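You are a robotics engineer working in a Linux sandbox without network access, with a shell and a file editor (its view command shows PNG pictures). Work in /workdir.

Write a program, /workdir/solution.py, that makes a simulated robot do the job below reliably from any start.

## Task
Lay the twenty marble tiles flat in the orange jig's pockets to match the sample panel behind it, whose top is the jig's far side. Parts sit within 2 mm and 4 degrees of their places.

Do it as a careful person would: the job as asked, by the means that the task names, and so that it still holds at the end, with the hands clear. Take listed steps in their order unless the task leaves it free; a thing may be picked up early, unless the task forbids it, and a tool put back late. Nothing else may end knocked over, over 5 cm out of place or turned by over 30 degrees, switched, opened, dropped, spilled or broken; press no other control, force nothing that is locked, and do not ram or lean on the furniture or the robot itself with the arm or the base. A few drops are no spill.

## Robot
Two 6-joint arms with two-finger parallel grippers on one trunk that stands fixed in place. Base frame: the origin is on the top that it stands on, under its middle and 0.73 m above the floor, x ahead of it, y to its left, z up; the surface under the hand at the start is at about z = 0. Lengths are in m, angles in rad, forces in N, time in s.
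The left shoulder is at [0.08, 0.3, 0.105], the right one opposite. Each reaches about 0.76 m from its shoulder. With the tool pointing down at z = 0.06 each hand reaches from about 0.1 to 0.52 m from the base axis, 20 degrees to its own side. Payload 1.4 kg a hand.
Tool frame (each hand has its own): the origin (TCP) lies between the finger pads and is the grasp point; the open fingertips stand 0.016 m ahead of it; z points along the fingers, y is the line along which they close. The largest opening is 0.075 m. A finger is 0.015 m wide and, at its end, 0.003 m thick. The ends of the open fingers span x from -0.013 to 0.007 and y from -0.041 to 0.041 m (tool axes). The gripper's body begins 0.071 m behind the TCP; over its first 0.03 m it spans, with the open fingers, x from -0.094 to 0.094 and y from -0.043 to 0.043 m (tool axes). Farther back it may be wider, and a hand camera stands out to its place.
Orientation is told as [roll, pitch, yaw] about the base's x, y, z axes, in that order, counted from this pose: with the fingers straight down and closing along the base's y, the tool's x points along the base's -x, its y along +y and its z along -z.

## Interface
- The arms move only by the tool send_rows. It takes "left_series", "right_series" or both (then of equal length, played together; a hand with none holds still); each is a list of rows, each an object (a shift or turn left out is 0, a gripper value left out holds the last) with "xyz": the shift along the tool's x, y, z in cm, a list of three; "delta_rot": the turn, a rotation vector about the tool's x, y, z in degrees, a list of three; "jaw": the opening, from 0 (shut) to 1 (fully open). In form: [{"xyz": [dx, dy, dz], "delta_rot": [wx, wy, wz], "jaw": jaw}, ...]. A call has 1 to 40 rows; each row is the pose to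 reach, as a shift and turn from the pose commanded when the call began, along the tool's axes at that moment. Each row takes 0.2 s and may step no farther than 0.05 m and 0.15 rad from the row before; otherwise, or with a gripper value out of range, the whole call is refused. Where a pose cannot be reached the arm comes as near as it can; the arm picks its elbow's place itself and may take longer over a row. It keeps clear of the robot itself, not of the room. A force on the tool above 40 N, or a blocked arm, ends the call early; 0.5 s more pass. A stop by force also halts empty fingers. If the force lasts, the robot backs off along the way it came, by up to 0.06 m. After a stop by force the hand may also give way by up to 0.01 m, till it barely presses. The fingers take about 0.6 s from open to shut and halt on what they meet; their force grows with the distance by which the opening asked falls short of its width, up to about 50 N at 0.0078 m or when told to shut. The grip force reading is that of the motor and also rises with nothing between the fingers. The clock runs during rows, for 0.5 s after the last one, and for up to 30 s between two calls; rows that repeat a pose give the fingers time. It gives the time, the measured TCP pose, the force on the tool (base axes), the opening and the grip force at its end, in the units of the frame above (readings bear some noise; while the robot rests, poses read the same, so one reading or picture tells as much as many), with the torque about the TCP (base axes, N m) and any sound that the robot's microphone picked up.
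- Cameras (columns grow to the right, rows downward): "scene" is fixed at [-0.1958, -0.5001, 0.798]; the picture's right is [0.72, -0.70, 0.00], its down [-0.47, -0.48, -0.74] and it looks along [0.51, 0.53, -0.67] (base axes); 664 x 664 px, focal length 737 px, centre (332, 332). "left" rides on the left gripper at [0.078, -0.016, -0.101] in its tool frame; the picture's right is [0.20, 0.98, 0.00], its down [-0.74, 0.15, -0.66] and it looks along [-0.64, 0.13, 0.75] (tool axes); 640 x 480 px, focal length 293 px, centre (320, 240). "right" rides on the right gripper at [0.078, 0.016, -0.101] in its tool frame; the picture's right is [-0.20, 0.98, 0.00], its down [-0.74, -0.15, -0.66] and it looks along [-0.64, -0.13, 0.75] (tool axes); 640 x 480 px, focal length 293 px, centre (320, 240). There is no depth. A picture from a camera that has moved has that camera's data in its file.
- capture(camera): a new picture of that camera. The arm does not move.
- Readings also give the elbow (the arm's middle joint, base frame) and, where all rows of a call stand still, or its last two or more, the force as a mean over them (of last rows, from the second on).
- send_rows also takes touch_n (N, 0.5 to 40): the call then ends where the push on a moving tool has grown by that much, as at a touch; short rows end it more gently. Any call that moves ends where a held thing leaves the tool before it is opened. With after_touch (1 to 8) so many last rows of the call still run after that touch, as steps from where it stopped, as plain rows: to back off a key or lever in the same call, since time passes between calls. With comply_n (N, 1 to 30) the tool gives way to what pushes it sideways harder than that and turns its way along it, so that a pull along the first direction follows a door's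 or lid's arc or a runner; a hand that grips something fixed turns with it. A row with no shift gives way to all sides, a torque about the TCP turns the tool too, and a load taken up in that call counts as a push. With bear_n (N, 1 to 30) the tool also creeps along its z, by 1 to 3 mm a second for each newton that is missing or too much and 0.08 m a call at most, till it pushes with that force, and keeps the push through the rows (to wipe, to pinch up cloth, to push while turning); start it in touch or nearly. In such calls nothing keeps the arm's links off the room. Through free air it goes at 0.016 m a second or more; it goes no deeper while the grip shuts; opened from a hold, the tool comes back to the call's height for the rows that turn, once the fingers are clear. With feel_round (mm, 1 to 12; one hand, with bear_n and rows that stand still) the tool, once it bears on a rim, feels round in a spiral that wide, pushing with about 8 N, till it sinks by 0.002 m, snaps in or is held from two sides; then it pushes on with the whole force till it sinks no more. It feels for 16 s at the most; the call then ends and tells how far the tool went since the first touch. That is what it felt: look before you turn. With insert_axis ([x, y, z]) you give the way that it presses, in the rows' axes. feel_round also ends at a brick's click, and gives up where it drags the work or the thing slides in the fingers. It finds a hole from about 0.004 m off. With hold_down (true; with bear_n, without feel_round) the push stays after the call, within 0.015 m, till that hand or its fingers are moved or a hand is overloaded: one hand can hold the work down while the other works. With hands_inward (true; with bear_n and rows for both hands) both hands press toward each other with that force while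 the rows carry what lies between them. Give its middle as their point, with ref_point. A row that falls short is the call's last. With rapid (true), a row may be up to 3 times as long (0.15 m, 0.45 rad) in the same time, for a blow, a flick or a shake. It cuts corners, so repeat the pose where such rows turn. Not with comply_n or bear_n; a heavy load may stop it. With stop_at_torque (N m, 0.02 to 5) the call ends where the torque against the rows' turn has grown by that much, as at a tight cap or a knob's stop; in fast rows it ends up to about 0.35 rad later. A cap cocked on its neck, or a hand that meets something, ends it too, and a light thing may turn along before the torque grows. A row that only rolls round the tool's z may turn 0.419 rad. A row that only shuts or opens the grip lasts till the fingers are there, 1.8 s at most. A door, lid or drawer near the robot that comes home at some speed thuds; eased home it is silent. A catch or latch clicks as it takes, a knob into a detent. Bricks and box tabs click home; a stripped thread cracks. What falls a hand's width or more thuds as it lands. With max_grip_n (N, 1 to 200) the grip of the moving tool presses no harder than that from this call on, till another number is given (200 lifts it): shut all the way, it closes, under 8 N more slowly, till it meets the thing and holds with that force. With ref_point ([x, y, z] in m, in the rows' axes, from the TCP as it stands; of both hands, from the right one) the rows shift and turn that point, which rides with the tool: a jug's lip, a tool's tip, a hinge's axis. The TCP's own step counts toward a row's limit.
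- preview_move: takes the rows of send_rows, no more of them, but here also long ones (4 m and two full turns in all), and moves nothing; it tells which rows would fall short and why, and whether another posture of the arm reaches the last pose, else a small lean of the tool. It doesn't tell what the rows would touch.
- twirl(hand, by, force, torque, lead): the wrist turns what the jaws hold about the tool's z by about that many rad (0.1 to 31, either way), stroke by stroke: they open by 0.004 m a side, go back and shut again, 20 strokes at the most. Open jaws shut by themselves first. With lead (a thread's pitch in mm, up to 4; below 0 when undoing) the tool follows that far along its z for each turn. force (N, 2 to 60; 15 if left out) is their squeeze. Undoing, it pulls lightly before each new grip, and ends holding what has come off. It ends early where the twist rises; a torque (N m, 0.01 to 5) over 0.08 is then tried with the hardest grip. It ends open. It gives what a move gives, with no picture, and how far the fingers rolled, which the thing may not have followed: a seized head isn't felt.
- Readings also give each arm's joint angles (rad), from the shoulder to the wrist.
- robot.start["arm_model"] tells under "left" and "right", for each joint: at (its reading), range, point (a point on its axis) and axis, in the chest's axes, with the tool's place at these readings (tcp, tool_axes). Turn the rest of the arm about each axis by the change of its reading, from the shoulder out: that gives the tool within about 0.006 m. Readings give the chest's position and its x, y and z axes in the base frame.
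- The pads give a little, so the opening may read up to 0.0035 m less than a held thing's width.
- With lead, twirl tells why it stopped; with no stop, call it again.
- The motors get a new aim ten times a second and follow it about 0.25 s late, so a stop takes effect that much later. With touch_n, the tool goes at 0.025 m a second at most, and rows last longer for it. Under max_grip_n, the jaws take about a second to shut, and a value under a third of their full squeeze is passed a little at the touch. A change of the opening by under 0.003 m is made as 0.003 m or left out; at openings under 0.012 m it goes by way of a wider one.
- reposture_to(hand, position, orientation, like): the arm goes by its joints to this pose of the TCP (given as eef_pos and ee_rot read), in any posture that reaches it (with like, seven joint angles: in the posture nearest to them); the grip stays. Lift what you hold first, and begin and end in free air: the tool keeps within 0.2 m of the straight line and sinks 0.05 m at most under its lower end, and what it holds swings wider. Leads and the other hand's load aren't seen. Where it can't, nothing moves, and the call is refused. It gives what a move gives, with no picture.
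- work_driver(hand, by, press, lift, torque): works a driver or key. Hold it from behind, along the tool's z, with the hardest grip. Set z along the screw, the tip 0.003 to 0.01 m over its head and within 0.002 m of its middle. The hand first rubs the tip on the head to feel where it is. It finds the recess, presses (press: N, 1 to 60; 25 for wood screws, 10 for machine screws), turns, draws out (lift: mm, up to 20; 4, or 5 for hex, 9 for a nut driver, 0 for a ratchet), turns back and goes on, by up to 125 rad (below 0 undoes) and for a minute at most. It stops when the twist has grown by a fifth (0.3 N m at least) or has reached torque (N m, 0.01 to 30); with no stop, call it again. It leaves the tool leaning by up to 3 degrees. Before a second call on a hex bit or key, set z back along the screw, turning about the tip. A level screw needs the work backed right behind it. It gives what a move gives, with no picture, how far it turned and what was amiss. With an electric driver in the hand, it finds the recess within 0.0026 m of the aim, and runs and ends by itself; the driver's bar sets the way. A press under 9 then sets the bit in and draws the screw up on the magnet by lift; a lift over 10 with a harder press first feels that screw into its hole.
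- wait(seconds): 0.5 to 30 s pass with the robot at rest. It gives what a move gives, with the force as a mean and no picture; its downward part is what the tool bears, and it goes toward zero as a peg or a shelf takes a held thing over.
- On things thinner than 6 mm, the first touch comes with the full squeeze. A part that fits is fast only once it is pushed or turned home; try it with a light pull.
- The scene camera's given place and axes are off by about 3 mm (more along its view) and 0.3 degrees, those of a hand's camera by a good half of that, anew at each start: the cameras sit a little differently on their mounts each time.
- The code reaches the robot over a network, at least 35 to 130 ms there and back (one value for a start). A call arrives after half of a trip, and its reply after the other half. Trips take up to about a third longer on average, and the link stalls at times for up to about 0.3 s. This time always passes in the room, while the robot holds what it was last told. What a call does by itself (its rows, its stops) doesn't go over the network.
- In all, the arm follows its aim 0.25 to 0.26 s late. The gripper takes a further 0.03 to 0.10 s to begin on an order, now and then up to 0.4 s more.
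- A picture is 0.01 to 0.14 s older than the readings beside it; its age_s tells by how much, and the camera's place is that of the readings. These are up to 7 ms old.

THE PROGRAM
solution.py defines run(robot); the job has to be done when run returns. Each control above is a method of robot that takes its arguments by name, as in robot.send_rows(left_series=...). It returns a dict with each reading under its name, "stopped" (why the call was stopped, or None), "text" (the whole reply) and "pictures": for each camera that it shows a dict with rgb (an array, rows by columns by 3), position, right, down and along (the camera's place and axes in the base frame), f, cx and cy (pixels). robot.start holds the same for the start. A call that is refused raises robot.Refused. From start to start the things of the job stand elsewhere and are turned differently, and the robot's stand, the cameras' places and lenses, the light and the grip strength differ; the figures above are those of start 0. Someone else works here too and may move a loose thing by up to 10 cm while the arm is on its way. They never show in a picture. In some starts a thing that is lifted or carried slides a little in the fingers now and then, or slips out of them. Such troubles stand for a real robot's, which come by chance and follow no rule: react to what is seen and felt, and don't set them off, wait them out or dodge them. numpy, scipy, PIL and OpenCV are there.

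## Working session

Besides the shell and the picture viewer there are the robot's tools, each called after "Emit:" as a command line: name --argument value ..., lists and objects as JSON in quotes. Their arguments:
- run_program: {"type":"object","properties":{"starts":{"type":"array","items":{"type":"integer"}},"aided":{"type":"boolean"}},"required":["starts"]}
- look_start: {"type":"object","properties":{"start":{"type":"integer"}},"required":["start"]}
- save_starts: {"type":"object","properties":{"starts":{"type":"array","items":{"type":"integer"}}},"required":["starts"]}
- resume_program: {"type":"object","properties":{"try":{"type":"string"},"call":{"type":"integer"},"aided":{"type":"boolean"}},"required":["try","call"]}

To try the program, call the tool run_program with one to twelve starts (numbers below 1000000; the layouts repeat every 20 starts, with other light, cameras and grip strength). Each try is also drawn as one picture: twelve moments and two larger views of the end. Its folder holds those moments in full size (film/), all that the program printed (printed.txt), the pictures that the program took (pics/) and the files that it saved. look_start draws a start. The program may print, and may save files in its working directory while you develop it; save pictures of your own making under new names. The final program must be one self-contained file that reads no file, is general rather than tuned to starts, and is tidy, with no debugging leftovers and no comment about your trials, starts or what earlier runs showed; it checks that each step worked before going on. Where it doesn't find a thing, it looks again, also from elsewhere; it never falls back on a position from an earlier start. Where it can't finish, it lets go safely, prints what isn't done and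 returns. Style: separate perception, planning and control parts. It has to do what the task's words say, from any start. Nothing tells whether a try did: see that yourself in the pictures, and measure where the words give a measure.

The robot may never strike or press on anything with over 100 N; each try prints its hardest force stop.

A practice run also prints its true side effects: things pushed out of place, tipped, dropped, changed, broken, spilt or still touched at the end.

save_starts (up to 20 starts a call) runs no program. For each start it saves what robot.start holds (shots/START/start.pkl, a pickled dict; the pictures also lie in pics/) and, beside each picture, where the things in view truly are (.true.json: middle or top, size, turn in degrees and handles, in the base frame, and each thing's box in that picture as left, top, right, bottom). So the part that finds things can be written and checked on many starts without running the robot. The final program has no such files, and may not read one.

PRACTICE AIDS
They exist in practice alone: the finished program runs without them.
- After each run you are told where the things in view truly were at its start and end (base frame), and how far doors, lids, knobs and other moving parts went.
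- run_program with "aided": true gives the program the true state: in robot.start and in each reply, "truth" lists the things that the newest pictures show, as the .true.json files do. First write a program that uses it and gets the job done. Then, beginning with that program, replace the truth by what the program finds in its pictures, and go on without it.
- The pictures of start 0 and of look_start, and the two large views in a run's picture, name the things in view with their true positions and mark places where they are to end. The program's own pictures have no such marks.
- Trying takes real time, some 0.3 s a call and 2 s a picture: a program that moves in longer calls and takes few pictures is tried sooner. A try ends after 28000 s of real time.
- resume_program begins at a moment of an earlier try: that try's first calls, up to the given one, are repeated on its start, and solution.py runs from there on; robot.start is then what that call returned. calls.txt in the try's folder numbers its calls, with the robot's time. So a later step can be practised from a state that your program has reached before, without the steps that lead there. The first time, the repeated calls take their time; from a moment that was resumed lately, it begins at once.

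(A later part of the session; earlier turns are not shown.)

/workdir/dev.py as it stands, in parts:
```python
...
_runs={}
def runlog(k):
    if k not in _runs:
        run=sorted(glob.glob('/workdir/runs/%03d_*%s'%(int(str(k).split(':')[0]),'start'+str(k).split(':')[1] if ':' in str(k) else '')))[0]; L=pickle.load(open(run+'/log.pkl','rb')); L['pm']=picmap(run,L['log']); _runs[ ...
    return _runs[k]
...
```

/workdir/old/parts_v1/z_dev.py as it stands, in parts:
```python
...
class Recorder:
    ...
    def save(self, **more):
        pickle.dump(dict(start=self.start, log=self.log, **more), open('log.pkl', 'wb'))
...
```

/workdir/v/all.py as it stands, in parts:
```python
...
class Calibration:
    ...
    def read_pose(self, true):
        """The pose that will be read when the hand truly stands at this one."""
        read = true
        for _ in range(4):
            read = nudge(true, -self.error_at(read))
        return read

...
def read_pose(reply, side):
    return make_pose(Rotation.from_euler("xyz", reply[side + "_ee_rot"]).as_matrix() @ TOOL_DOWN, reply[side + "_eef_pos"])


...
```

View /workdir/v/a.png

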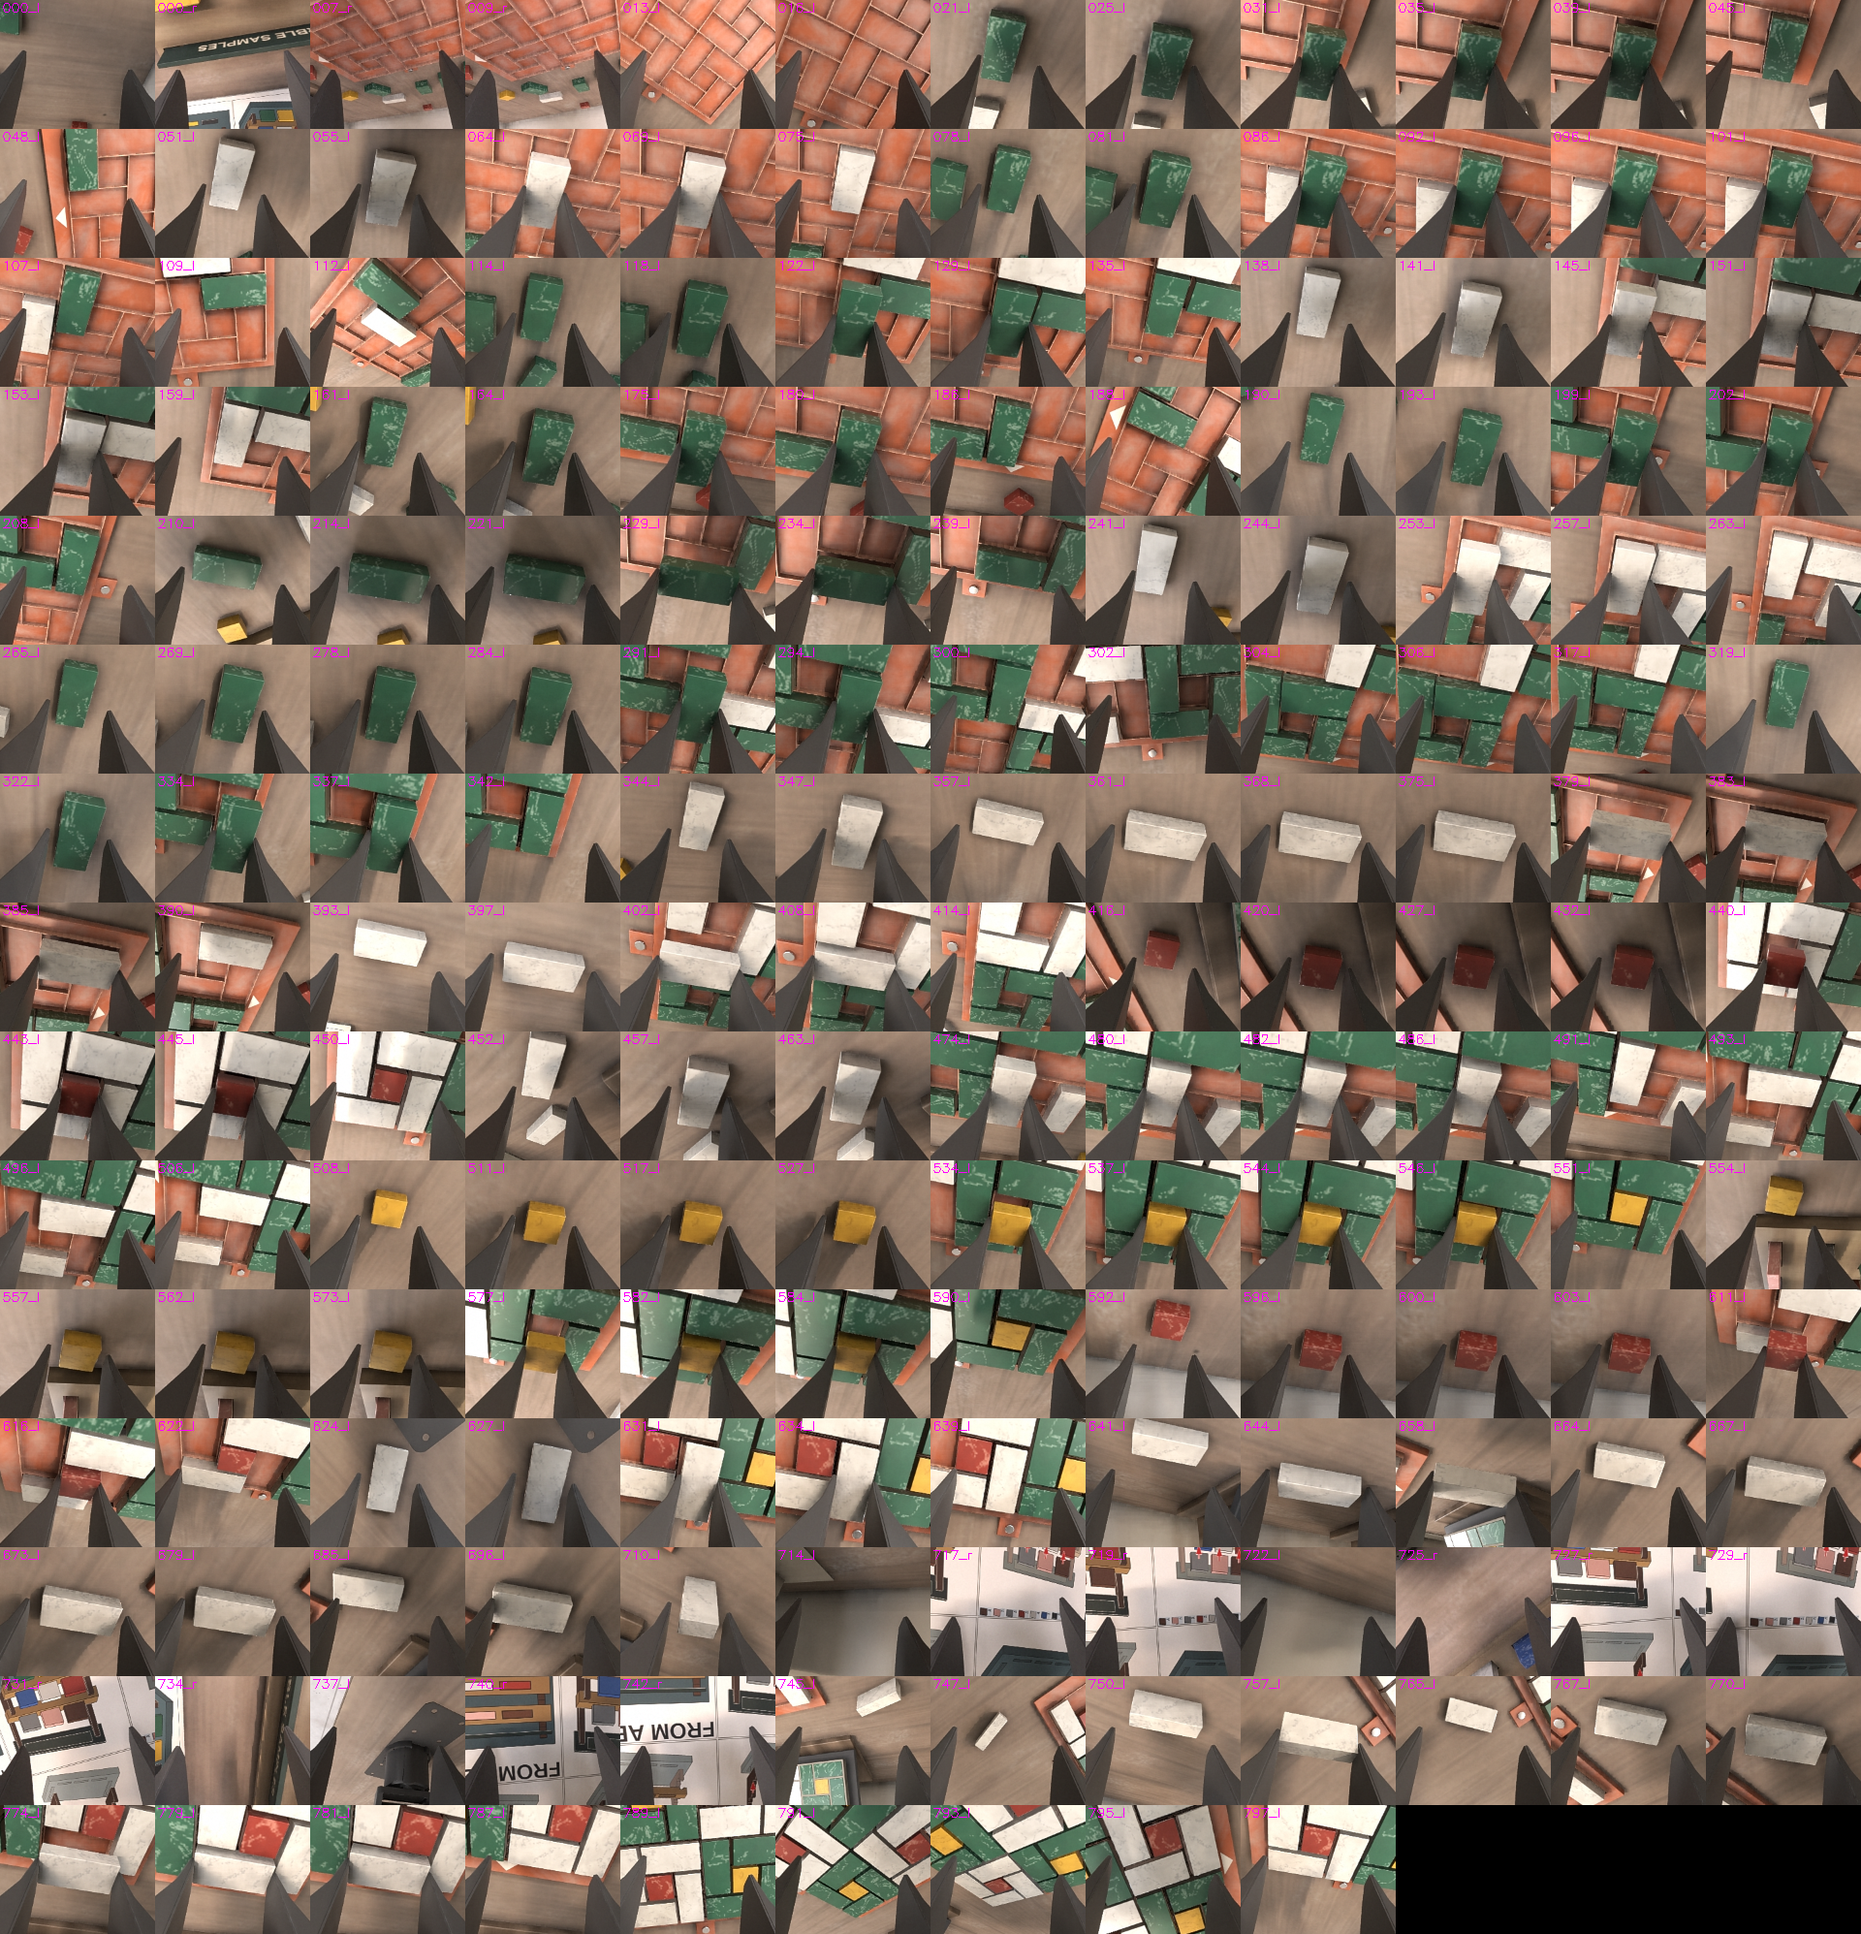

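```bash
cd /workdir && cat > t80.py <<'E'
from dev import *
R=[]
for d in sorted(glob.glob('runs/02[2-7]_*/log.pkl')):
    k='%d:%s'%(int(d[5:8]),d.split('start')[1].split('/')[0]); L=runlog(k); log=L['log']; rows=[]
    for i,(name,kw,r) in enumerate(log):
        if name!='send_rows' or 'max_grip_n' not in kw: continue
        S='left' if 'left_series' in kw else 'right'
        if kw[S+'_series'][-1]['jaw']!=0: continue
        prev=[j for j in range(i-1,max(i-6,0),-1) if log[j][0]=='send_rows' and S+'_series' in log[j][1]]
        if len(prev)<2: continue
        a,b=log[prev[0]],log[prev[1]]
        P=read_pose(a[2],S); cmd=P[:3,:3]@np.array(a[1][S+'_series'][-1]['xyz'])*10
        mv=(np.array(a[2][S+'_eef_pos'])-b[2][S+'_eef_pos'])*1e3
        dz=(np.array(r[S+'_eef_pos'])-a[2][S+'_eef_pos'])*1e3
        rows.append([S=='left',log[i-1][0]=='capture',cmd[2],mv[2],dz[2],np.linalg.norm(dz[:2]),r[S+'_gripper_width']>0.015,r['time']-a[2]['time'],len(a[1][S+'_series']),'max_grip_n' in a[1]])
    rows=np.array(rows,float); R.append(rows); _runs.clear()
    print(k,len(rows),'dz mean %.1f sd %.1f'%(rows[:,4].mean(),rows[:,4].std()),'n>1.1:',(abs(rows[:,4])>1.1).sum(),'missed',(rows[:,6]==0).sum())
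R=np.concatenate(R); np.save('v/closing.npy',R)
for lo,hi in((-99,-6),(-6,-3),(-3,-1),(-1,0),(0,1),(1,2),(2,4),(4,99)):
    for cap in(0,1):
        m=(R[:,2]>lo)&(R[:,2]<=hi)&(R[:,1]==cap)&(R[:,9]==0)
        if m.any(): print('cmd',lo,hi,'cap',cap,m.sum(),'moved %.1f'%R[m,3].mean(),'dz %.2f sd %.2f'%(R[m,4].mean(),R[m,4].std()),'xy %.2f'%R[m,5].mean(),'miss',(R[m,6]==0).sum())
E
python t80.py
```

```text
Traceback (most recent call last):
  File "/workdir/t80.py", line 16, in <module>
    rows=np.array(rows,float); R.append(rows); _runs.clear()
                                               ^^^^^
NameError: name '_runs' is not defined
```

```bash
cd /workdir && sed -i 's/; _runs.clear()//' t80.py && python t80.py
```

```text
22:26 36 dz mean 0.0 sd 1.6 n>1.1: 17 missed 0
22:33 31 dz mean -0.1 sd 1.1 n>1.1: 10 missed 0
22:35 30 dz mean -0.3 sd 1.1 n>1.1: 9 missed 0
22:36 44 dz mean -0.2 sd 1.3 n>1.1: 17 missed 1
22:37 35 dz mean -0.4 sd 1.3 n>1.1: 17 missed 0
22:38 36 dz mean -0.4 sd 1.2 n>1.1: 16 missed 0
22:39 35 dz mean 0.1 sd 1.1 n>1.1: 11 missed 0
22:46 32 dz mean -0.3 sd 1.2 n>1.1: 11 missed 0
23:44 35 dz mean -0.3 sd 1.4 n>1.1: 17 missed 0
23:47 33 dz mean -0.6 sd 1.0 n>1.1: 13 missed 1
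23:56 37 dz mean -0.2 sd 1.4 n>1.1: 14 missed 2
23:66 31 dz mean -0.5 sd 1.2 n>1.1: 18 missed 0
23:76 33 dz mean -0.2 sd 1.3 n>1.1: 15 missed 0
23:96 31 dz mean -0.4 sd 1.0 n>1.1: 9 missed 0
24:116 34 dz mean -0.1 sd 1.1 n>1.1: 12 missed 0
24:53 30 dz mean -0.2 sd 1.3 n>1.1: 10 missed 0
24:57 30 dz mean -0.3 sd 1.2 n>1.1: 11 missed 0
24:58 28 dz mean -0.3 sd 1.5 n>1.1: 12 missed 1
24:64 36 dz mean 0.2 sd 1.6 n>1.1: 17 missed 0
24:67 26 dz mean -0.3 sd 0.7 n>1.1: 5 missed 0
25:136 37 dz mean -0.5 sd 1.2 n>1.1: 18 missed 0
25:156 44 dz mean -0.2 sd 1.2 n>1.1: 17 missed 0
25:40 29 dz mean 0.0 sd 1.3 n>1.1: 11 missed 0
25:41 30 dz mean -0.2 sd 1.1 n>1.1: 9 missed 0
25:42 34 dz mean -0.2 sd 1.9 n>1.1: 15 missed 1
25:43 36 dz mean -0.1 sd 1.6 n>1.1: 19 missed 0
27:216 35 dz mean -0.2 sd 1.5 n>1.1: 14 missed 0
cmd -99 -6 cap 0 4 moved -23.2 dz -0.80 sd 0.56 xy 1.62 miss 0
cmd -99 -6 cap 1 108 moved -19.5 dz -1.03 sd 0.95 xy 0.78 miss 0
cmd -6 -3 cap 0 1 moved -4.4 dz 3.00 sd 0.00 xy 0.36 miss 0
cmd -6 -3 cap 1 5 moved -4.9 dz -0.96 sd 1.19 xy 0.84 miss 0
cmd -3 -1 cap 0 117 moved -1.8 dz -0.91 sd 0.92 xy 0.75 miss 0
cmd -3 -1 cap 1 96 moved -2.7 dz -0.96 sd 0.96 xy 0.71 miss 0
cmd -1 0 cap 0 183 moved -0.8 dz -0.76 sd 1.02 xy 0.76 miss 0
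cmd -1 0 cap 1 4 moved -1.4 dz 0.22 sd 0.57 xy 0.96 miss 0
cmd 0 1 cap 0 230 moved 0.7 dz 0.39 sd 1.04 xy 0.77 miss 2
cmd 0 1 cap 1 1 moved -2.1 dz 2.60 sd 0.00 xy 0.61 miss 0
cmd 1 2 cap 0 102 moved 1.5 dz 1.18 sd 1.21 xy 0.78 miss 2
cmd 1 2 cap 1 28 moved 1.8 dz 0.36 sd 1.22 xy 0.67 miss 1
cmd 2 4 cap 0 7 moved 3.2 dz 1.70 sd 0.87 xy 0.87 miss 0
cmd 2 4 cap 1 9 moved 3.2 dz 0.31 sd 1.76 xy 0.90 miss 0
```

```bash
cd /workdir; ls; wc -l solution.py parts/*.py; cmp solution.py v/final_030.py && echo same; cat parts/f_control.py
```

```text
colst.py
dev.py
ed1.py
ed2.py
ed3.py
ed4.py
ev.sh
ex1.py
exbase.py
fin.py
fit004.pkl
jerr.py
jig0.py
jig1.py
jig2.py
kin.py
kin0.py
old
parts
pics
plot0.py
rect.py
runs
shots
showlog.py
solution.py
start0
sub.py
t1.py
t10.py
t11.py
t12.py
t13.py
t14.py
t15.py
t16.py
t17.py
t18.py
t19.py
t2.py
t20.py
t21.py
t22.py
t23.py
t24.py
t25.py
t26.py
t27.py
t28.py
t29.py
t3.py
t30.py
t31.py
t32.py
t33.py
t34.py
t35.py
t36.py
t37.py
t38.py
t39.py
t4.py
t40.py
t41.py
t42.py
t43.py
t44.py
t45.py
t46.py
t47.py
t48.py
t49.py
t5.py
t50.py
t51.py
t52.py
t53.py
t54.py
t55.py
t56.py
t57.py
t58.py
t59.py
t6.py
t60.py
t61.py
t62.py
t63.py
t64.py
t65.py
t66.py
t67.py
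t68.py
t7.py
t70.py
t71.py
t72.py
t73.py
t74.py
t75.py
t76.py
t77.py
t78.py
t79.py
t8.py
t80.py
t9.py
tips.py
tips2.py
v
  2448 solution.py
   216 parts/a_head.py
   109 parts/a_kin.py
   463 parts/b_percept.py
   220 parts/b_psearch.py
   101 parts/b_qjig.py
    95 parts/c_calib.py
   211 parts/d_bench.py
   343 parts/e_plan.py
   185 parts/f_control.py
   505 parts/g_job.py
    79 parts/z_dev.py
    16 parts/zz_stress.py
  4991 total
same


# ======================================================================================
# Control
# ======================================================================================

GRIP_FORCE = 20
MOST_ROWS = 40
LAG_LIMIT = np.array([15 * MM, 15 * MM, 20 * MM, 3 * DEG, 3 * DEG, 3 * DEG])
# How a tile lies between the fingers, in the tool's axes: as it was gripped, and after it has slid.
GRIP_SPREAD = spread(1 * MM, 0.5 * MM, 1 * MM, 0.5 * DEG, 1.5 * DEG, 0.6 * DEG)
SLIDE_SPREAD = spread(3 * MM, 0.5 * MM, 2.5 * MM, 0.5 * DEG, 5 * DEG, 0.6 * DEG)


class Setback(Exception):
    """A step that didn't work out; the job goes on from wherever that left it."""


class Shortfall(Setback):
    """The arm has come as near to a pose as it can."""


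class Slip(Setback):
    """A tile has left the fingers about here."""

    def __init__(self, tile):
        super().__init__(f"a {tile.colour} tile slipped out of the fingers")
        self.tile = tile


def read_pose(reply, side):
    return make_pose(Rotation.from_euler("xyz", reply[side + "_ee_rot"]).as_matrix() @ TOOL_DOWN, reply[side + "_eef_pos"])


def paced(poses, stride, swivel=0.11):
    """Rows along a path, evenly paced but for a gentle start and end."""
    poses = np.array(poses)
    steps = difference(poses[1:], poses[:-1])
    lengths = np.maximum(np.linalg.norm(steps[:, :3], axis=1) / stride, np.linalg.norm(steps[:, 3:], axis=1) / swivel)
    marks = np.r_[0, np.cumsum(lengths + 1e-6)]
    strides = np.ones(int(np.ceil(marks[-1])))
    if len(strides) > 2:
        strides = np.r_[0.4, strides, 0.3]
    places = np.interp(np.cumsum(strides) / strides.sum() * marks[-1], marks, np.arange(len(poses)))
    index = np.minimum(places.astype(int), len(steps) - 1)
    return nudge(poses[index], steps[index] * (places - index)[:, None])


class Hand:
    """One arm with its gripper and camera. Poses given to it are true ones, not read ones."""

    def __init__(self, robot, side):
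        self.robot, self.side = robot, side
        self.command, self.lag = read_pose(robot.start, side), np.zeros(6)
        self.calibration = Calibration(side, self.command)
        self.note(robot.start)
        picture = robot.start["pictures"][side]
        self.stated_mount = inverse(self.read) @ stated_pose(picture)
        self.mount, self.mount_quality = self.stated_mount, 0.0
        self.load, self.load_shows = None, False
        self.check_mount(picture)

    def check_mount(self, picture):
        """Takes the camera's place on the hand from this picture if the fingers show better in it than before."""
        mount, quality = fit_mount(picture, self.mount, self.opening)
        if quality > self.mount_quality:
            self.mount, self.mount_quality = mount, quality

    def note(self, reply):
        self.read, self.opening = read_pose(reply, self.side), reply[self.side + "_gripper_width"]
        self.squeezes = reply[self.side + "_gripper_force"] > 4
        self.calibration.follow(self.read)

    @property
    def pose(self):
        return self.calibration.true_pose(self.read)

    def outline(self):
        """Points of the fingers and of their load, in the tool's frame."""
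        return np.concatenate([finger_points(self.opening)] + ([self.load.corners()] if self.load else []))

    def play(self, commands, opening=None, **options):
        """Sends commanded poses as rows, in one call, and checks how it ended."""
        steps = difference(inverse(self.command) @ np.array(commands), np.eye(4))
        rows = [{"xyz": (step[:3] * 100).tolist(), "delta_rot": (step[3:] / DEG).tolist()} for step in steps]
        if opening is not None:
            rows = [dict(row, jaw=float(np.clip(opening / MAX_OPENING, 0, 1))) for row in rows]
        try:
            reply = self.robot.send_rows(**{self.side + "_series": rows}, **options)
        except self.robot.Refused as refusal:
            raise Setback(f"a move was refused: {refusal}") from refusal
        trailing = difference(self.command, self.read)
        self.note(reply)
        fell_short = any(key.startswith(self.side + " hand out of reach") for key in reply)
        if reply["stopped"]:
            self.command, self.lag = self.read, np.zeros(6)
        else:
            self.command = nudge(self.read, trailing) if fell_short else commands[-1]
        if self.load and not self.grips(grip_width(self.load, inverse(self.load.pose))):
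            fallen, self.load = self.load_in_world(), None
            raise Slip(fallen)
        if reply["stopped"]:
            raise Setback(reply["stopped"])
        if fell_short:
            raise Shortfall(f"the {self.side} hand fell short")

    def move(self, poses, opening=None, touching=False):
        """Goes through these poses; in free air it learns by how much the soft arm trails its command."""
        commands = [nudge(self.calibration.read_pose(pose), self.lag) for pose in poses]
        for first in range(0, len(commands), MOST_ROWS):
            self.play(commands[first:first + MOST_ROWS], opening)
        if not touching:
            self.lag = np.clip(self.lag + 0.7 * (difference(self.command, self.read) - self.lag), -LAG_LIMIT, LAG_LIMIT)

    def catch_up(self):
        """In free air the arm is never far from its command, so any more than that is an error in the record of it."""
        trailing = difference(self.command, self.read)
        excess = trailing - np.clip(trailing, -LAG_LIMIT / 2, LAG_LIMIT / 2)
        if excess.any():
            self.command, self.lag = nudge(self.read, trailing - excess), trailing - excess

    def shift(self, goal, stride=12 * MM, **options):
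        self.move(paced([self.pose, goal], stride), **options)

    def miss(self, goal):
        """How far the fingertips are from where the goal has them: sideways, counting the turn, and in height."""
        step = carried_step(self.pose[:3, 3], apply(self.pose, [0, 0, TIP + 5 * MM])) @ difference(goal, self.pose)
        return np.linalg.norm(step[:2]) + 0.02 * abs(step[5]), abs(step[2])

    def settle(self, goal, sideways, upright):
        """Corrects the pose till it is so near the goal, but doesn't go on pressing against what is in the way."""
        free_lag = self.lag
        for tries in range(10):
            if np.all(np.array(self.miss(goal)) < np.array([sideways, upright]) * (1 + 0.08 * tries)):
                return
            if tries > 1 and max(self.miss(goal)) > 11 * MM:
                break
            self.shift(goal, 7 * MM)
        if max(self.miss(goal)) > 4 * MM:
            self.lag = free_lag
            raise Setback(f"the {self.side} hand is held off its place")

    def set_opening(self, opening):
        self.play([self.command], opening, max_grip_n=GRIP_FORCE)

    def grips(self, width):
        return self.squeezes and self.opening > width - 4.5 * MM

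    def release(self, room):
        self.load = None
        self.set_opening(self.opening + room)

    def take(self, tile):
        """Notes that the shut fingers hold this tile, which they have squared up and centred."""
        pose = inverse(self.pose) @ tile.face_up().pose
        across = np.argmax(np.abs(pose[1, :3]))
        rotation = turn(np.cross(pose[:3, across] * np.sign(pose[1, across]), [0, 1, 0])) @ pose[:3, :3]
        self.load = Tile(tile.colour, make_pose(rotation, pose[:3, 3] * [1, 0, 1]), GRIP_SPREAD)

    def in_base_axes(self, covariance):
        axes = np.kron(np.eye(2), self.pose[:3, :3])
        return axes @ covariance @ axes.T

    def load_in_world(self):
        return self.load.moved_to(self.pose @ self.load.prior[0], self.in_base_axes(GRIP_SPREAD))

    def learn(self, view, held):
        """Takes over where a fitted picture has the camera and the held tile."""
        self.calibration.learn(self.mount, view)
        self.load_shows = held is not None and held.match > 0 and held.match + held.support > 0.8
        if self.load_shows:
            self.load.pose = self.mount @ inverse(view.pose) @ held.pose
            self.load.prior = self.mount @ inverse(view.prior[0]) @ held.prior[0], GRIP_SPREAD

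    def capture(self):
        picture = self.robot.capture(camera=self.side)["pictures"][self.side]
        self.read = stated_pose(picture) @ inverse(self.stated_mount)
        self.calibration.follow(self.read)
        return picture

    def view_of(self, picture):
        """The picture with the pose that the calibration expects of the camera."""
        view = View(picture, *self.calibration.expect(self.mount)[:2])
        view.cover_hand(self.mount, self.opening)
        return view
```

```bash
cd /workdir; cat parts/g_job.py
```

```text
MOST_STEPS, MOST_SETBACKS, MOST_NIPS = 220, 45, 4


class Job:
    """The work, step by step; each step looks at how it went."""

    def __init__(self, robot):
        self.robot = robot
        self.hands = {side: Hand(robot, side) for side in SIDES}
        self.bench = self.planner = self.move = self.aim = None
        self.active, self.parked, self.setbacks = "left", set(), 0
        self.fallen, self.mislaid, self.scene_shift = [], [], np.eye(4)

    def attempt(self, action, *arguments):
        """What the action gives, or None after a setback.

        A fallen tile is to be looked for; any other failure counts against the pose that the hand was making for.
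        """
        try:
            return action(*arguments)
        except Setback as setback:
            print(f"Setback: {setback}")
            self.setbacks += 1
            if isinstance(setback, Slip):
                self.fallen.append(setback.tile)
            elif self.aim:
                self.planner.shunned.append(self.aim)
            self.aim = None

    # ---- Moving

    def rise(self, hand, extra=0.0):
        if hand.squeezes and not hand.load:
            hand.release(10 * MM)
        goal = raised(self.planner.hover(hand, hand.pose), extra)
        if goal[2, 3] - hand.pose[2, 3] > 6 * MM:
            with contextlib.suppress(Shortfall):
                hand.shift(goal, 8 * MM)

    def follow_route(self, hand, goal, opening=None):
        self.rise(hand)
        route = self.planner.route(hand, goal)
        if route is None:
            raise Setback(f"the {hand.side} hand has no clear way")
        hand.move(paced(route, 30 * MM), None if hand.load else opening)
        hand.catch_up()

    def park(self, *sides):
        for side in sides:
            if side not in self.parked:
                self.follow_route(self.hands[side], self.planner.parking[side], MAX_OPENING)
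                self.parked.add(side)

    def park_both(self):
        self.park(self.active, other_side(self.active))

    def travel(self, hand, goal, opening=MAX_OPENING):
        """Brings a hand over the goal, with the other one out of its way."""
        self.aim = hand.side, goal
        self.park(other_side(hand.side))
        self.active = hand.side
        self.parked.discard(hand.side)
        self.follow_route(hand, self.planner.hover(hand, goal), opening)

    # ---- Looking

    def robot_spheres(self, looking=None):
        arms = [arm_spheres(side, hand.pose)[HAND_SPHERES.stop if side == looking else 0:] for side, hand in self.hands.items()]
        return np.concatenate([MAST] + arms)

    def look(self, hand):
        """Takes in a picture from the hand's camera; returns its view and the loose tiles that it measured."""
        view = hand.view_of(hand.capture())
        view.cover_solids(self.bench.fixtures, self.robot_spheres(hand.side))
        held = hand.load_in_world() if hand.load else None
        if held:
            place_held(view, held, hand.in_base_axes(SLIDE_SPREAD))
        measured = self.bench.study(view, held)
        if measured is None:
            raise Setback(f"the {hand.side} camera's picture doesn't match the jig")
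        hand.learn(view, held)
        self.bench.weigh_laid(view, held)
        return view, measured

    def tour(self, action, target, distance, count, sides=SIDES, direction=(0, 0, -1)):
        """Brings a camera to one viewpoint of the target after another, and yields what action(hand) gives there."""
        def visit(hand, pose):
            self.travel(hand, pose)
            return action(hand)

        eyes = []
        for _ in range(count):
            viewpoint = self.planner.viewpoint(sides, target, distance, direction, eyes)
            if viewpoint is None:
                return
            hand, pose = self.hands[viewpoint[0]], viewpoint[1]
            eyes.append(apply(pose, hand.mount[:3, 3]))
            if outcome := self.attempt(visit, hand, pose):
                yield outcome

    def scene_view(self, reply=None):
        """The scene camera's view, and the spheres round the robot at that time."""
        picture = (reply or self.robot.capture(camera="scene"))["pictures"]["scene"]
        return View(picture, stated_pose(picture), spread(*[1e-6] * 6)), self.robot_spheres()

    def study_scene(self, view, spheres):
        view.pose = self.scene_shift @ view.pose
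        view.prior = view.pose, view.covariance
        if self.bench.pattern is None:
            self.bench.pattern = read_panel(view, self.bench.jig)[0]
        view.cover_solids(self.bench.fixtures, spheres)
        self.bench.study(view)

    # ---- Getting to know the bench

    def survey(self):
        scenes, seen = self.seek_jig_in_scene()
        self.set_up(self.seek_jig_by_hand() if seen is None else seen)
        self.attempt(self.park_both)
        scenes.append(self.scene_view())
        doubt = 25 * MM if seen is None else 0.008 * np.linalg.norm(scenes[0][0].eye - seen[:3, 3])
        for side in SIDES[::-1]:
            self.hands[side].calibration.doubt_base(doubt)
            for distance, first in ((0.26, True), (0.2, False)):
                calibrate = functools.partial(self.calibrate, with_mount=first)
                if not any(self.tour(calibrate, self.bench.jig[:3, 3], distance, 5, [side])):
                    raise Setback(f"the {side} camera can't make out the jig")
        shift = self.anchor_world()
        if seen is not None:
            self.scene_shift = shift
        for scene in scenes:
            self.study_scene(*scene)
        panel, facing = apply(self.bench.jig, PANEL_MIDDLE), self.bench.jig[:3, :3] @ turn_y(30 * DEG)[:, 0]
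        if self.bench.pattern is None and not any(self.tour(self.read_sample, panel, 0.32, 6, SIDES, facing)):
            raise Setback("the sample panel can't be read")

    def set_up(self, jig):
        self.bench = Bench(jig)
        self.planner = Planner(self.bench, self.hands)
        self.parked.clear()

    def anchor_world(self):
        """Shifts the jig to where the two hands' views agree that it is; returns that shift."""
        shift = -np.mean([hand.calibration.base_shift for hand in self.hands.values()], axis=0)
        for hand in self.hands.values():
            hand.calibration.shift_world(shift)
        shift = make_pose(position=[*shift, 0])
        self.set_up(shift @ self.bench.jig)
        return shift

    def swing(self, hand, angle, radius):
        """Draws an arm in to this radius and swings it outward to this angle, high over the bench."""
        start = joint_angles(hand.side, hand.pose)
        drawn_in = joint_angles(hand.side, folded_pose(hand.side, start[0], radius))
        swung = np.r_[OUTWARD[hand.side] * angle, drawn_in[1:]]
        angles = np.r_[np.linspace(start, drawn_in, 20), np.linspace(drawn_in, swung, 20)]
        hand.move(paced(joint_axes(hand.side, angles)[2], 30 * MM))

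    def seek_jig_in_scene(self):
        """Views from the scene camera, with the arms ever elsewhere till the jig shows well; and its pose or None."""
        scenes = [self.scene_view(self.robot.start)]
        jig, support = find_jig(scenes[0][0])
        for radius in (0.22, 0.34):
            if support < 0.7:
                for side, hand in self.hands.items():
                    in_the_way = OUTWARD[side] * scenes[0][0].eye[1] > 0.3
                    self.attempt(self.swing, hand, 70 * DEG if in_the_way else 0, radius)
                scenes.append(self.scene_view())
                jig, support = max((jig, support), find_jig(scenes[-1][0]), key=lambda found: found[1])
        return scenes, jig if support > 0.3 else None

    def seek_jig_by_hand(self):
        for angle, hand in itertools.product((-35 * DEG, -10 * DEG), self.hands.values()):
            self.attempt(self.swing, hand, angle, 0.2)
            view = hand.view_of(hand.capture())
            self.attempt(self.swing, hand, 0, 0.2)
            jig = match_jig(view)
            if jig is not None and align_with_jig(view, jig):
                return jig
        raise Setback("the jig can't be found")

    def calibrate(self, hand, with_mount):
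        """Learns where the hand truly is from a view of the empty jig; False if the jig doesn't show."""
        picture = hand.capture()
        if with_mount:
            hand.check_mount(picture)
        view = hand.view_of(picture)
        if not align_with_jig(view, self.bench.jig):
            return False
        hand.learn(view, None)
        return True

    def read_sample(self, hand):
        self.bench.pattern = read_panel(hand.view_of(hand.capture()), self.bench.jig)[0]
        return self.bench.pattern is not None

    # ---- Finding tiles

    def looks_round(self):
        """Looks for loose tiles, ever more thoroughly, and yields after each look."""
        for afresh in (False, True):
            self.park_both()
            self.bench.bare &= not afresh
            self.study_scene(*self.scene_view())
            yield
            visited = []
            while (spot := self.bench.unseen_spot(visited)) is not None:
                visited.append(spot)
                yield any(self.tour(self.look, spot, 0.22, 2))
            while self.mislaid:
                tile = self.mislaid.pop()
                yield self.bench.lacks(tile.colour) and self.hunt(tile, 0.13)

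    def hunt(self, lost, reach):
        """Looks from up to three sides for a tile that was last known near here, however it lies; tells if it was found."""
        known, views, spot = self.bench.tiles(), [], np.r_[lost.xy, TILE_HEIGHT]
        for view, measured in self.tour(self.look, spot, 0.15 + reach, 3):
            new = [tile for tile in measured
                   if tile.colour == lost.colour and not any(same_place(tile, other) for other in known)]
            if any(np.linalg.norm(tile.xy - lost.xy) < reach or not self.bench.lacks(lost.colour) for tile in new):
                return True
            views.append(view)
            stray = find_stray(views, lost.colour, spot, reach, self.bench.jig, self.bench.tiles()) if len(views) > 1 else None
            if stray and stray.match > 0.14:
                self.bench.add_stray(stray)
                return True
        return False

    def recover(self, hand):
        """Lifts the hand well clear of a tile that has fallen, and finds that tile."""
        lost = self.fallen.pop()
        self.attempt(self.rise, hand, 0.05)
        if not (self.hunt(lost, 0.075) or self.hunt(lost, 0.13)):
            self.mislaid.append(lost)

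    def sight(self, hand, tile, must_show=True):
        """The tile as the hand's camera now measures it."""
        for seen in self.look(hand)[1]:
            if seen.colour == tile.colour and same_place(seen, tile):
                seen.pose = max(seen.alike(seen.pose), key=lambda pose: pose[:3, 0] @ tile.pose[:3, 0])
                return seen
        if not must_show and tile in self.bench.loose:
            return tile
        self.bench.strike_off(tile)
        self.mislaid.append(tile)
        raise Setback(f"a {tile.colour} tile isn't where it was")

    # ---- Moving a tile

    def pick(self, move):
        hand, width = self.hands[move.side], grip_width(move.tile, move.grasp)
        self.travel(hand, move.tile.pose @ move.grasp, width + 2 * FINGER_ROOM)
        tile = self.sight(hand, move.tile)
        goal = tile.pose @ move.grasp
        cost = self.planner.finger_cost(tile, move.grasp[None, None]) + self.planner.work_cost(hand.side, goal[None])
        if not np.isfinite(cost):
            raise Setback(f"there is no room to take a {tile.colour} tile this way")
        hand.settle(raised(goal, 18 * MM), 2.5 * MM, 8 * MM)
        for tries in range(3):
            hand.settle(goal, 2 * MM, 1.5 * MM)
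            tile = self.sight(hand, tile, must_show=False)
            goal = tile.pose @ move.grasp
            hand.settle(goal, 1.5 * MM, 0.7 * MM)
            hand.set_opening(0)
            gripped = hand.grips(width) and hand.opening < width + 4.5 * MM
            if gripped and (tries == 2 or hand.miss(goal)[1] < (1.1 if move.by_rim else 3) * MM):
                break
            hand.set_opening(width + 2 * FINGER_ROOM)
            if not gripped:
                raise Setback(f"the fingers didn't get hold of a {tile.colour} tile")
        self.bench.strike_off(tile)
        self.lift(hand, tile, move)

    def rescue(self, move):
        """Takes up a stray tile; should that fail, it has to be found anew."""
        hand, width, goal = self.hands[move.side], grip_width(move.tile, move.grasp), move.tile.pose @ move.grasp
        self.travel(hand, goal, width + 2 * FINGER_ROOM)
        self.look(hand)
        self.fallen.append(move.tile)
        if move.tile not in self.bench.loose:
            raise Setback(f"a stray {move.tile.colour} tile isn't where it was")
        self.bench.loose.remove(move.tile)
        hand.settle(raised(goal, 22 * MM), 2 * MM, 8 * MM)
        hand.settle(goal, 1.5 * MM, 1 * MM)
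        hand.set_opening(0)
        if not hand.grips(width):
            raise Setback(f"the fingers didn't get hold of a stray {move.tile.colour} tile")
        self.fallen.pop()
        self.lift(hand, move.tile, move)

    def lift(self, hand, tile, move):
        hand.take(tile)
        self.move = move
        self.rise(hand)

    def deliver(self, hand):
        """Tries once to lay the held tile; else puts it down where it can be taken better."""
        place = self.planner.pocket_place(hand, self.move.pocket) if self.move.by_rim else None
        self.move = self.move._replace(by_rim=False)
        if place is None:
            self.put_down(hand)
        else:
            self.lay(hand, place)

    def put_down(self, hand):
        place = self.planner.ground_place(hand, self.move.pocket)
        if place is None:
            self.study_scene(*self.scene_view())
            place = self.planner.ground_place(hand, self.move.pocket)
        if place is None:
            self.let_go(hand)
            raise Setback("there is no good place to put a tile down")
        self.travel(hand, place @ inverse(hand.load.pose))
        self.look(hand)
        tile = hand.load.moved_to(place, None)
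        if any(other.distance(tile.corners()).min() < 8 * MM or same_place(other, tile) for other in self.bench.loose):
            raise Setback("a place on the bench is no longer free")
        hand.settle(raised(place, 11 * MM) @ inverse(hand.load.pose), 3 * MM, 2.5 * MM)
        hand.shift(raised(place, -0.5 * MM) @ inverse(hand.load.pose), 3 * MM, touching=True)
        tile.pose[:2, 3] = (hand.pose @ hand.load.pose)[:2, 3]
        (self.fallen if self.move.tile.is_stray or place[2, 2] < 0.99 else self.bench.loose).append(tile)
        hand.release(10 * MM)
        self.rise(hand)

    def let_go(self, hand):
        """Sets the held tile down on whatever is under it."""
        corners = apply(hand.pose, hand.load.corners())
        below = LAID_TOP if over_jig(self.bench.jig, corners[:, :2]).any() else 0
        hand.shift(raised(hand.pose, below - corners[:, 2].min()), 4 * MM, touching=True)
        self.fallen.append(hand.load_in_world())
        hand.release(10 * MM)

    def load_miss(self, hand, goal):
        """How far sideways a new picture has the held tile from this pose."""
        self.look(hand)
        if not hand.load_shows:
            raise Setback("the held tile can't be made out")
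        return hand.miss(goal @ inverse(hand.load.pose))[0]

    def line_up(self, hand, place):
        """Holds the tile just over its pocket's ribs, as exactly as the camera can tell."""
        over = raised(place, RIB_TOP - FLOOR + 3.5 * MM)
        for _ in range(3):
            hand.settle(over @ inverse(hand.load.pose), 0.7 * MM, 1.7 * MM)
            if self.load_miss(hand, over) < 0.9 * MM:
                return

    def ease_in(self, hand, place):
        """Lowers the tile into the pocket, circling ever wider; tells whether it sank between the ribs."""
        goal = raised(place, -1 * MM) @ inverse(hand.load.pose)
        ring, approach = turn_z(np.linspace(0, 2 * np.pi, 9))[:, :, 0], [*paced([hand.pose, goal], 3 * MM), goal]
        for radius in (1.6 * MM, 3 * MM, 4.2 * MM):
            hand.move([*approach, *make_pose(position=radius * ring) @ goal, goal], touching=True)
            if (hand.pose @ hand.load.pose)[2, 3] - place[2, 3] < 4.2 * MM:
                return True
            approach = []
        return False

    def lay(self, hand, place):
        self.travel(hand, place @ inverse(hand.load.pose))
        self.load_miss(hand, place)
        if not np.isfinite(self.planner.laying_cost(hand, place[None])):
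            raise Setback("the tile has slid too far in the fingers to be laid")
        hand.settle(raised(place, TILE_HEIGHT + 6 * MM) @ inverse(hand.load.pose), 1.3 * MM, 4 * MM)
        for _ in range(3):
            self.line_up(hand, place)
            if self.ease_in(hand, place):
                break
        self.bench.mark_laid(self.move.pocket)
        hand.release(3.8 * MM)
        self.leave_tile(hand)

    def leave_tile(self, hand):
        hand.shift(raised(hand.pose, 12 * MM), 5 * MM)
        hand.shift(raised(hand.pose, 16 * MM), opening=MAX_OPENING)
        self.look(hand)

    # ---- Shifting a tile with the fingertips

    def drag(self, drag):
        """Sets the fingertips down behind a tile, or on it, and slides it along the bench."""
        hand = self.hands[drag.side]
        self.travel(hand, drag.tile.pose @ drag.rake, RAKE_OPENING + 2 * FINGER_ROOM)
        tile = self.sight(hand, drag.tile, must_show=False)
        hand.set_opening(RAKE_OPENING)
        hand.settle(raised(tile.pose @ drag.rake, 5 * MM), 2 * MM, 2 * MM)
        path = tile.pose @ make_pose(position=np.linspace(0, drag.shift, 13))
        sunk = raised(path @ drag.rake, -RAKE_DEPTH)
        hand.move([*paced([hand.pose, sunk[0]], 3 * MM), *sunk], touching=True)
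        shifted = tile.moved_to(path[-1], None)
        self.bench.strike_off(tile)
        self.bench.loose.append(shifted)
        self.rise(hand, 10 * MM)
        hand.set_opening(RAKE_OPENING + 2 * FINGER_ROOM)
        found = [seen.xy for seen in self.look(hand)[1] if seen.colour == tile.colour]
        if not any(np.linalg.norm(xy - shifted.xy) < 0.6 * DRAG_LENGTH for xy in found):
            raise Setback(f"a {tile.colour} tile isn't where it was to slide")

    def nip_home(self, tile):
        """Closes the fingertips just over the laid tiles; that pushes one that hangs on a rib into its pocket."""
        rise = np.abs((inverse(tile.pose) @ tile.likeliest)[2, :2]) * tile.half[:2]
        lengthwise = not tile.nips[-1] if tile.nips else bool(rise[0] > rise[1] + 0.5 * MM)
        tile.nips.append(lengthwise)
        cost, side, nip = self.planner.best_nip(tile, lengthwise)
        if not np.isfinite(cost):
            raise Setback(f"a {tile.colour} tile in the jig is out of reach")
        hand, width, goal = self.hands[side], grip_width(tile, nip), tile.pose @ nip
        self.travel(hand, goal, width + 2 * FINGER_ROOM)
        for height in (9 * MM, 0):
            self.look(hand)
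            hand.settle(raised(goal, height), 0.8 * MM + height / 6, 0.8 * MM + height / 4)
        hand.set_opening(width - 7 * MM)
        hand.set_opening(width + FINGER_ROOM)
        tile.forget()
        self.leave_tile(hand)

    # ---- Checking the laid tiles

    def make_sure(self, tile):
        """Looks at a laid tile from other sides till it is plain how it lies."""
        views = self.tour(self.look, tile.pose[:3, 3], 0.18, 3)
        while abs(tile.seating) < PLAIN_SEATING and not tile.is_missing and next(views, None):
            pass

    def inspect(self):
        """Judges all laid tiles afresh."""
        for tile in self.bench.laid.values():
            tile.forget()
        list(self.tour(self.look, self.bench.jig[:3, 3], 0.21, 3))
        for tile in self.bench.laid.values():
            self.make_sure(tile)

    def faults(self):
        return [pocket for pocket, tile in self.bench.laid.items()
                if tile.is_missing or tile.seating < (0 if len(tile.nips) < MOST_NIPS else -PLAIN_SEATING)]

    def mend(self, pocket):
        tile = self.bench.laid[pocket]
        self.make_sure(tile)
        if pocket not in self.faults():
            return
        if tile.is_missing:
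            self.fallen.append(self.bench.laid.pop(pocket))
        elif len(tile.nips) < MOST_NIPS:
            self.nip_home(tile)
        else:
            self.bench.loose.append(self.bench.laid.pop(pocket).moved_to(tile.likeliest, None))

    # ---- The whole job

    def step(self):
        """Does the next piece of work; False when nothing more can be done."""
        hand = self.hands[self.active]
        if hand.load:
            self.deliver(hand)
        elif self.fallen:
            self.recover(hand)
        elif move := self.planner.next_rescue():
            self.rescue(move)
        elif self.faults():
            self.mend(self.faults()[0])
        elif not self.bench.empty_pockets():
            self.inspect()
            return bool(self.faults())
        elif (move := self.planner.next_move(self.active)) is None:
            return any(self.planner.next_move(self.active) or self.planner.next_rescue() or self.faults()
                       for _ in self.looks_round()) or self.planner.narrow_margins()
        elif isinstance(move, Drag):
            self.drag(move)
        else:
            self.pick(move)
        return True

    def work(self):
        self.survey()
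        for _ in range(MOST_STEPS):
            if self.setbacks > MOST_SETBACKS or self.attempt(self.step) is False:
                return

    def finish(self):
        """Puts down what is still held and takes both hands out of the way."""
        hand = self.hands[self.active]
        for release in (self.put_down, self.put_down, self.let_go, self.let_go) if self.planner else ():
            if hand.load:
                self.attempt(release, hand)
            if not hand.load:
                self.attempt(self.park_both)

    def undone(self):
        if self.bench is None or self.bench.pattern is None:
            return ["no tile is laid"]
        return [f"no {self.bench.pattern[pocket]} tile lies flat in the pocket at row {pocket[0] + 1}, column {pocket[1] + 1}"
                for pocket in self.bench.empty_pockets() + self.faults()]


def run(robot):
    job = Job(robot)
    try:
        job.work()
    except Setback as setback:
        print(f"Stopped: {setback}")
    job.finish()
    print("\n".join(f"Not done: {what}" for what in job.undone()) or "All twenty tiles lie in their pockets.")
```

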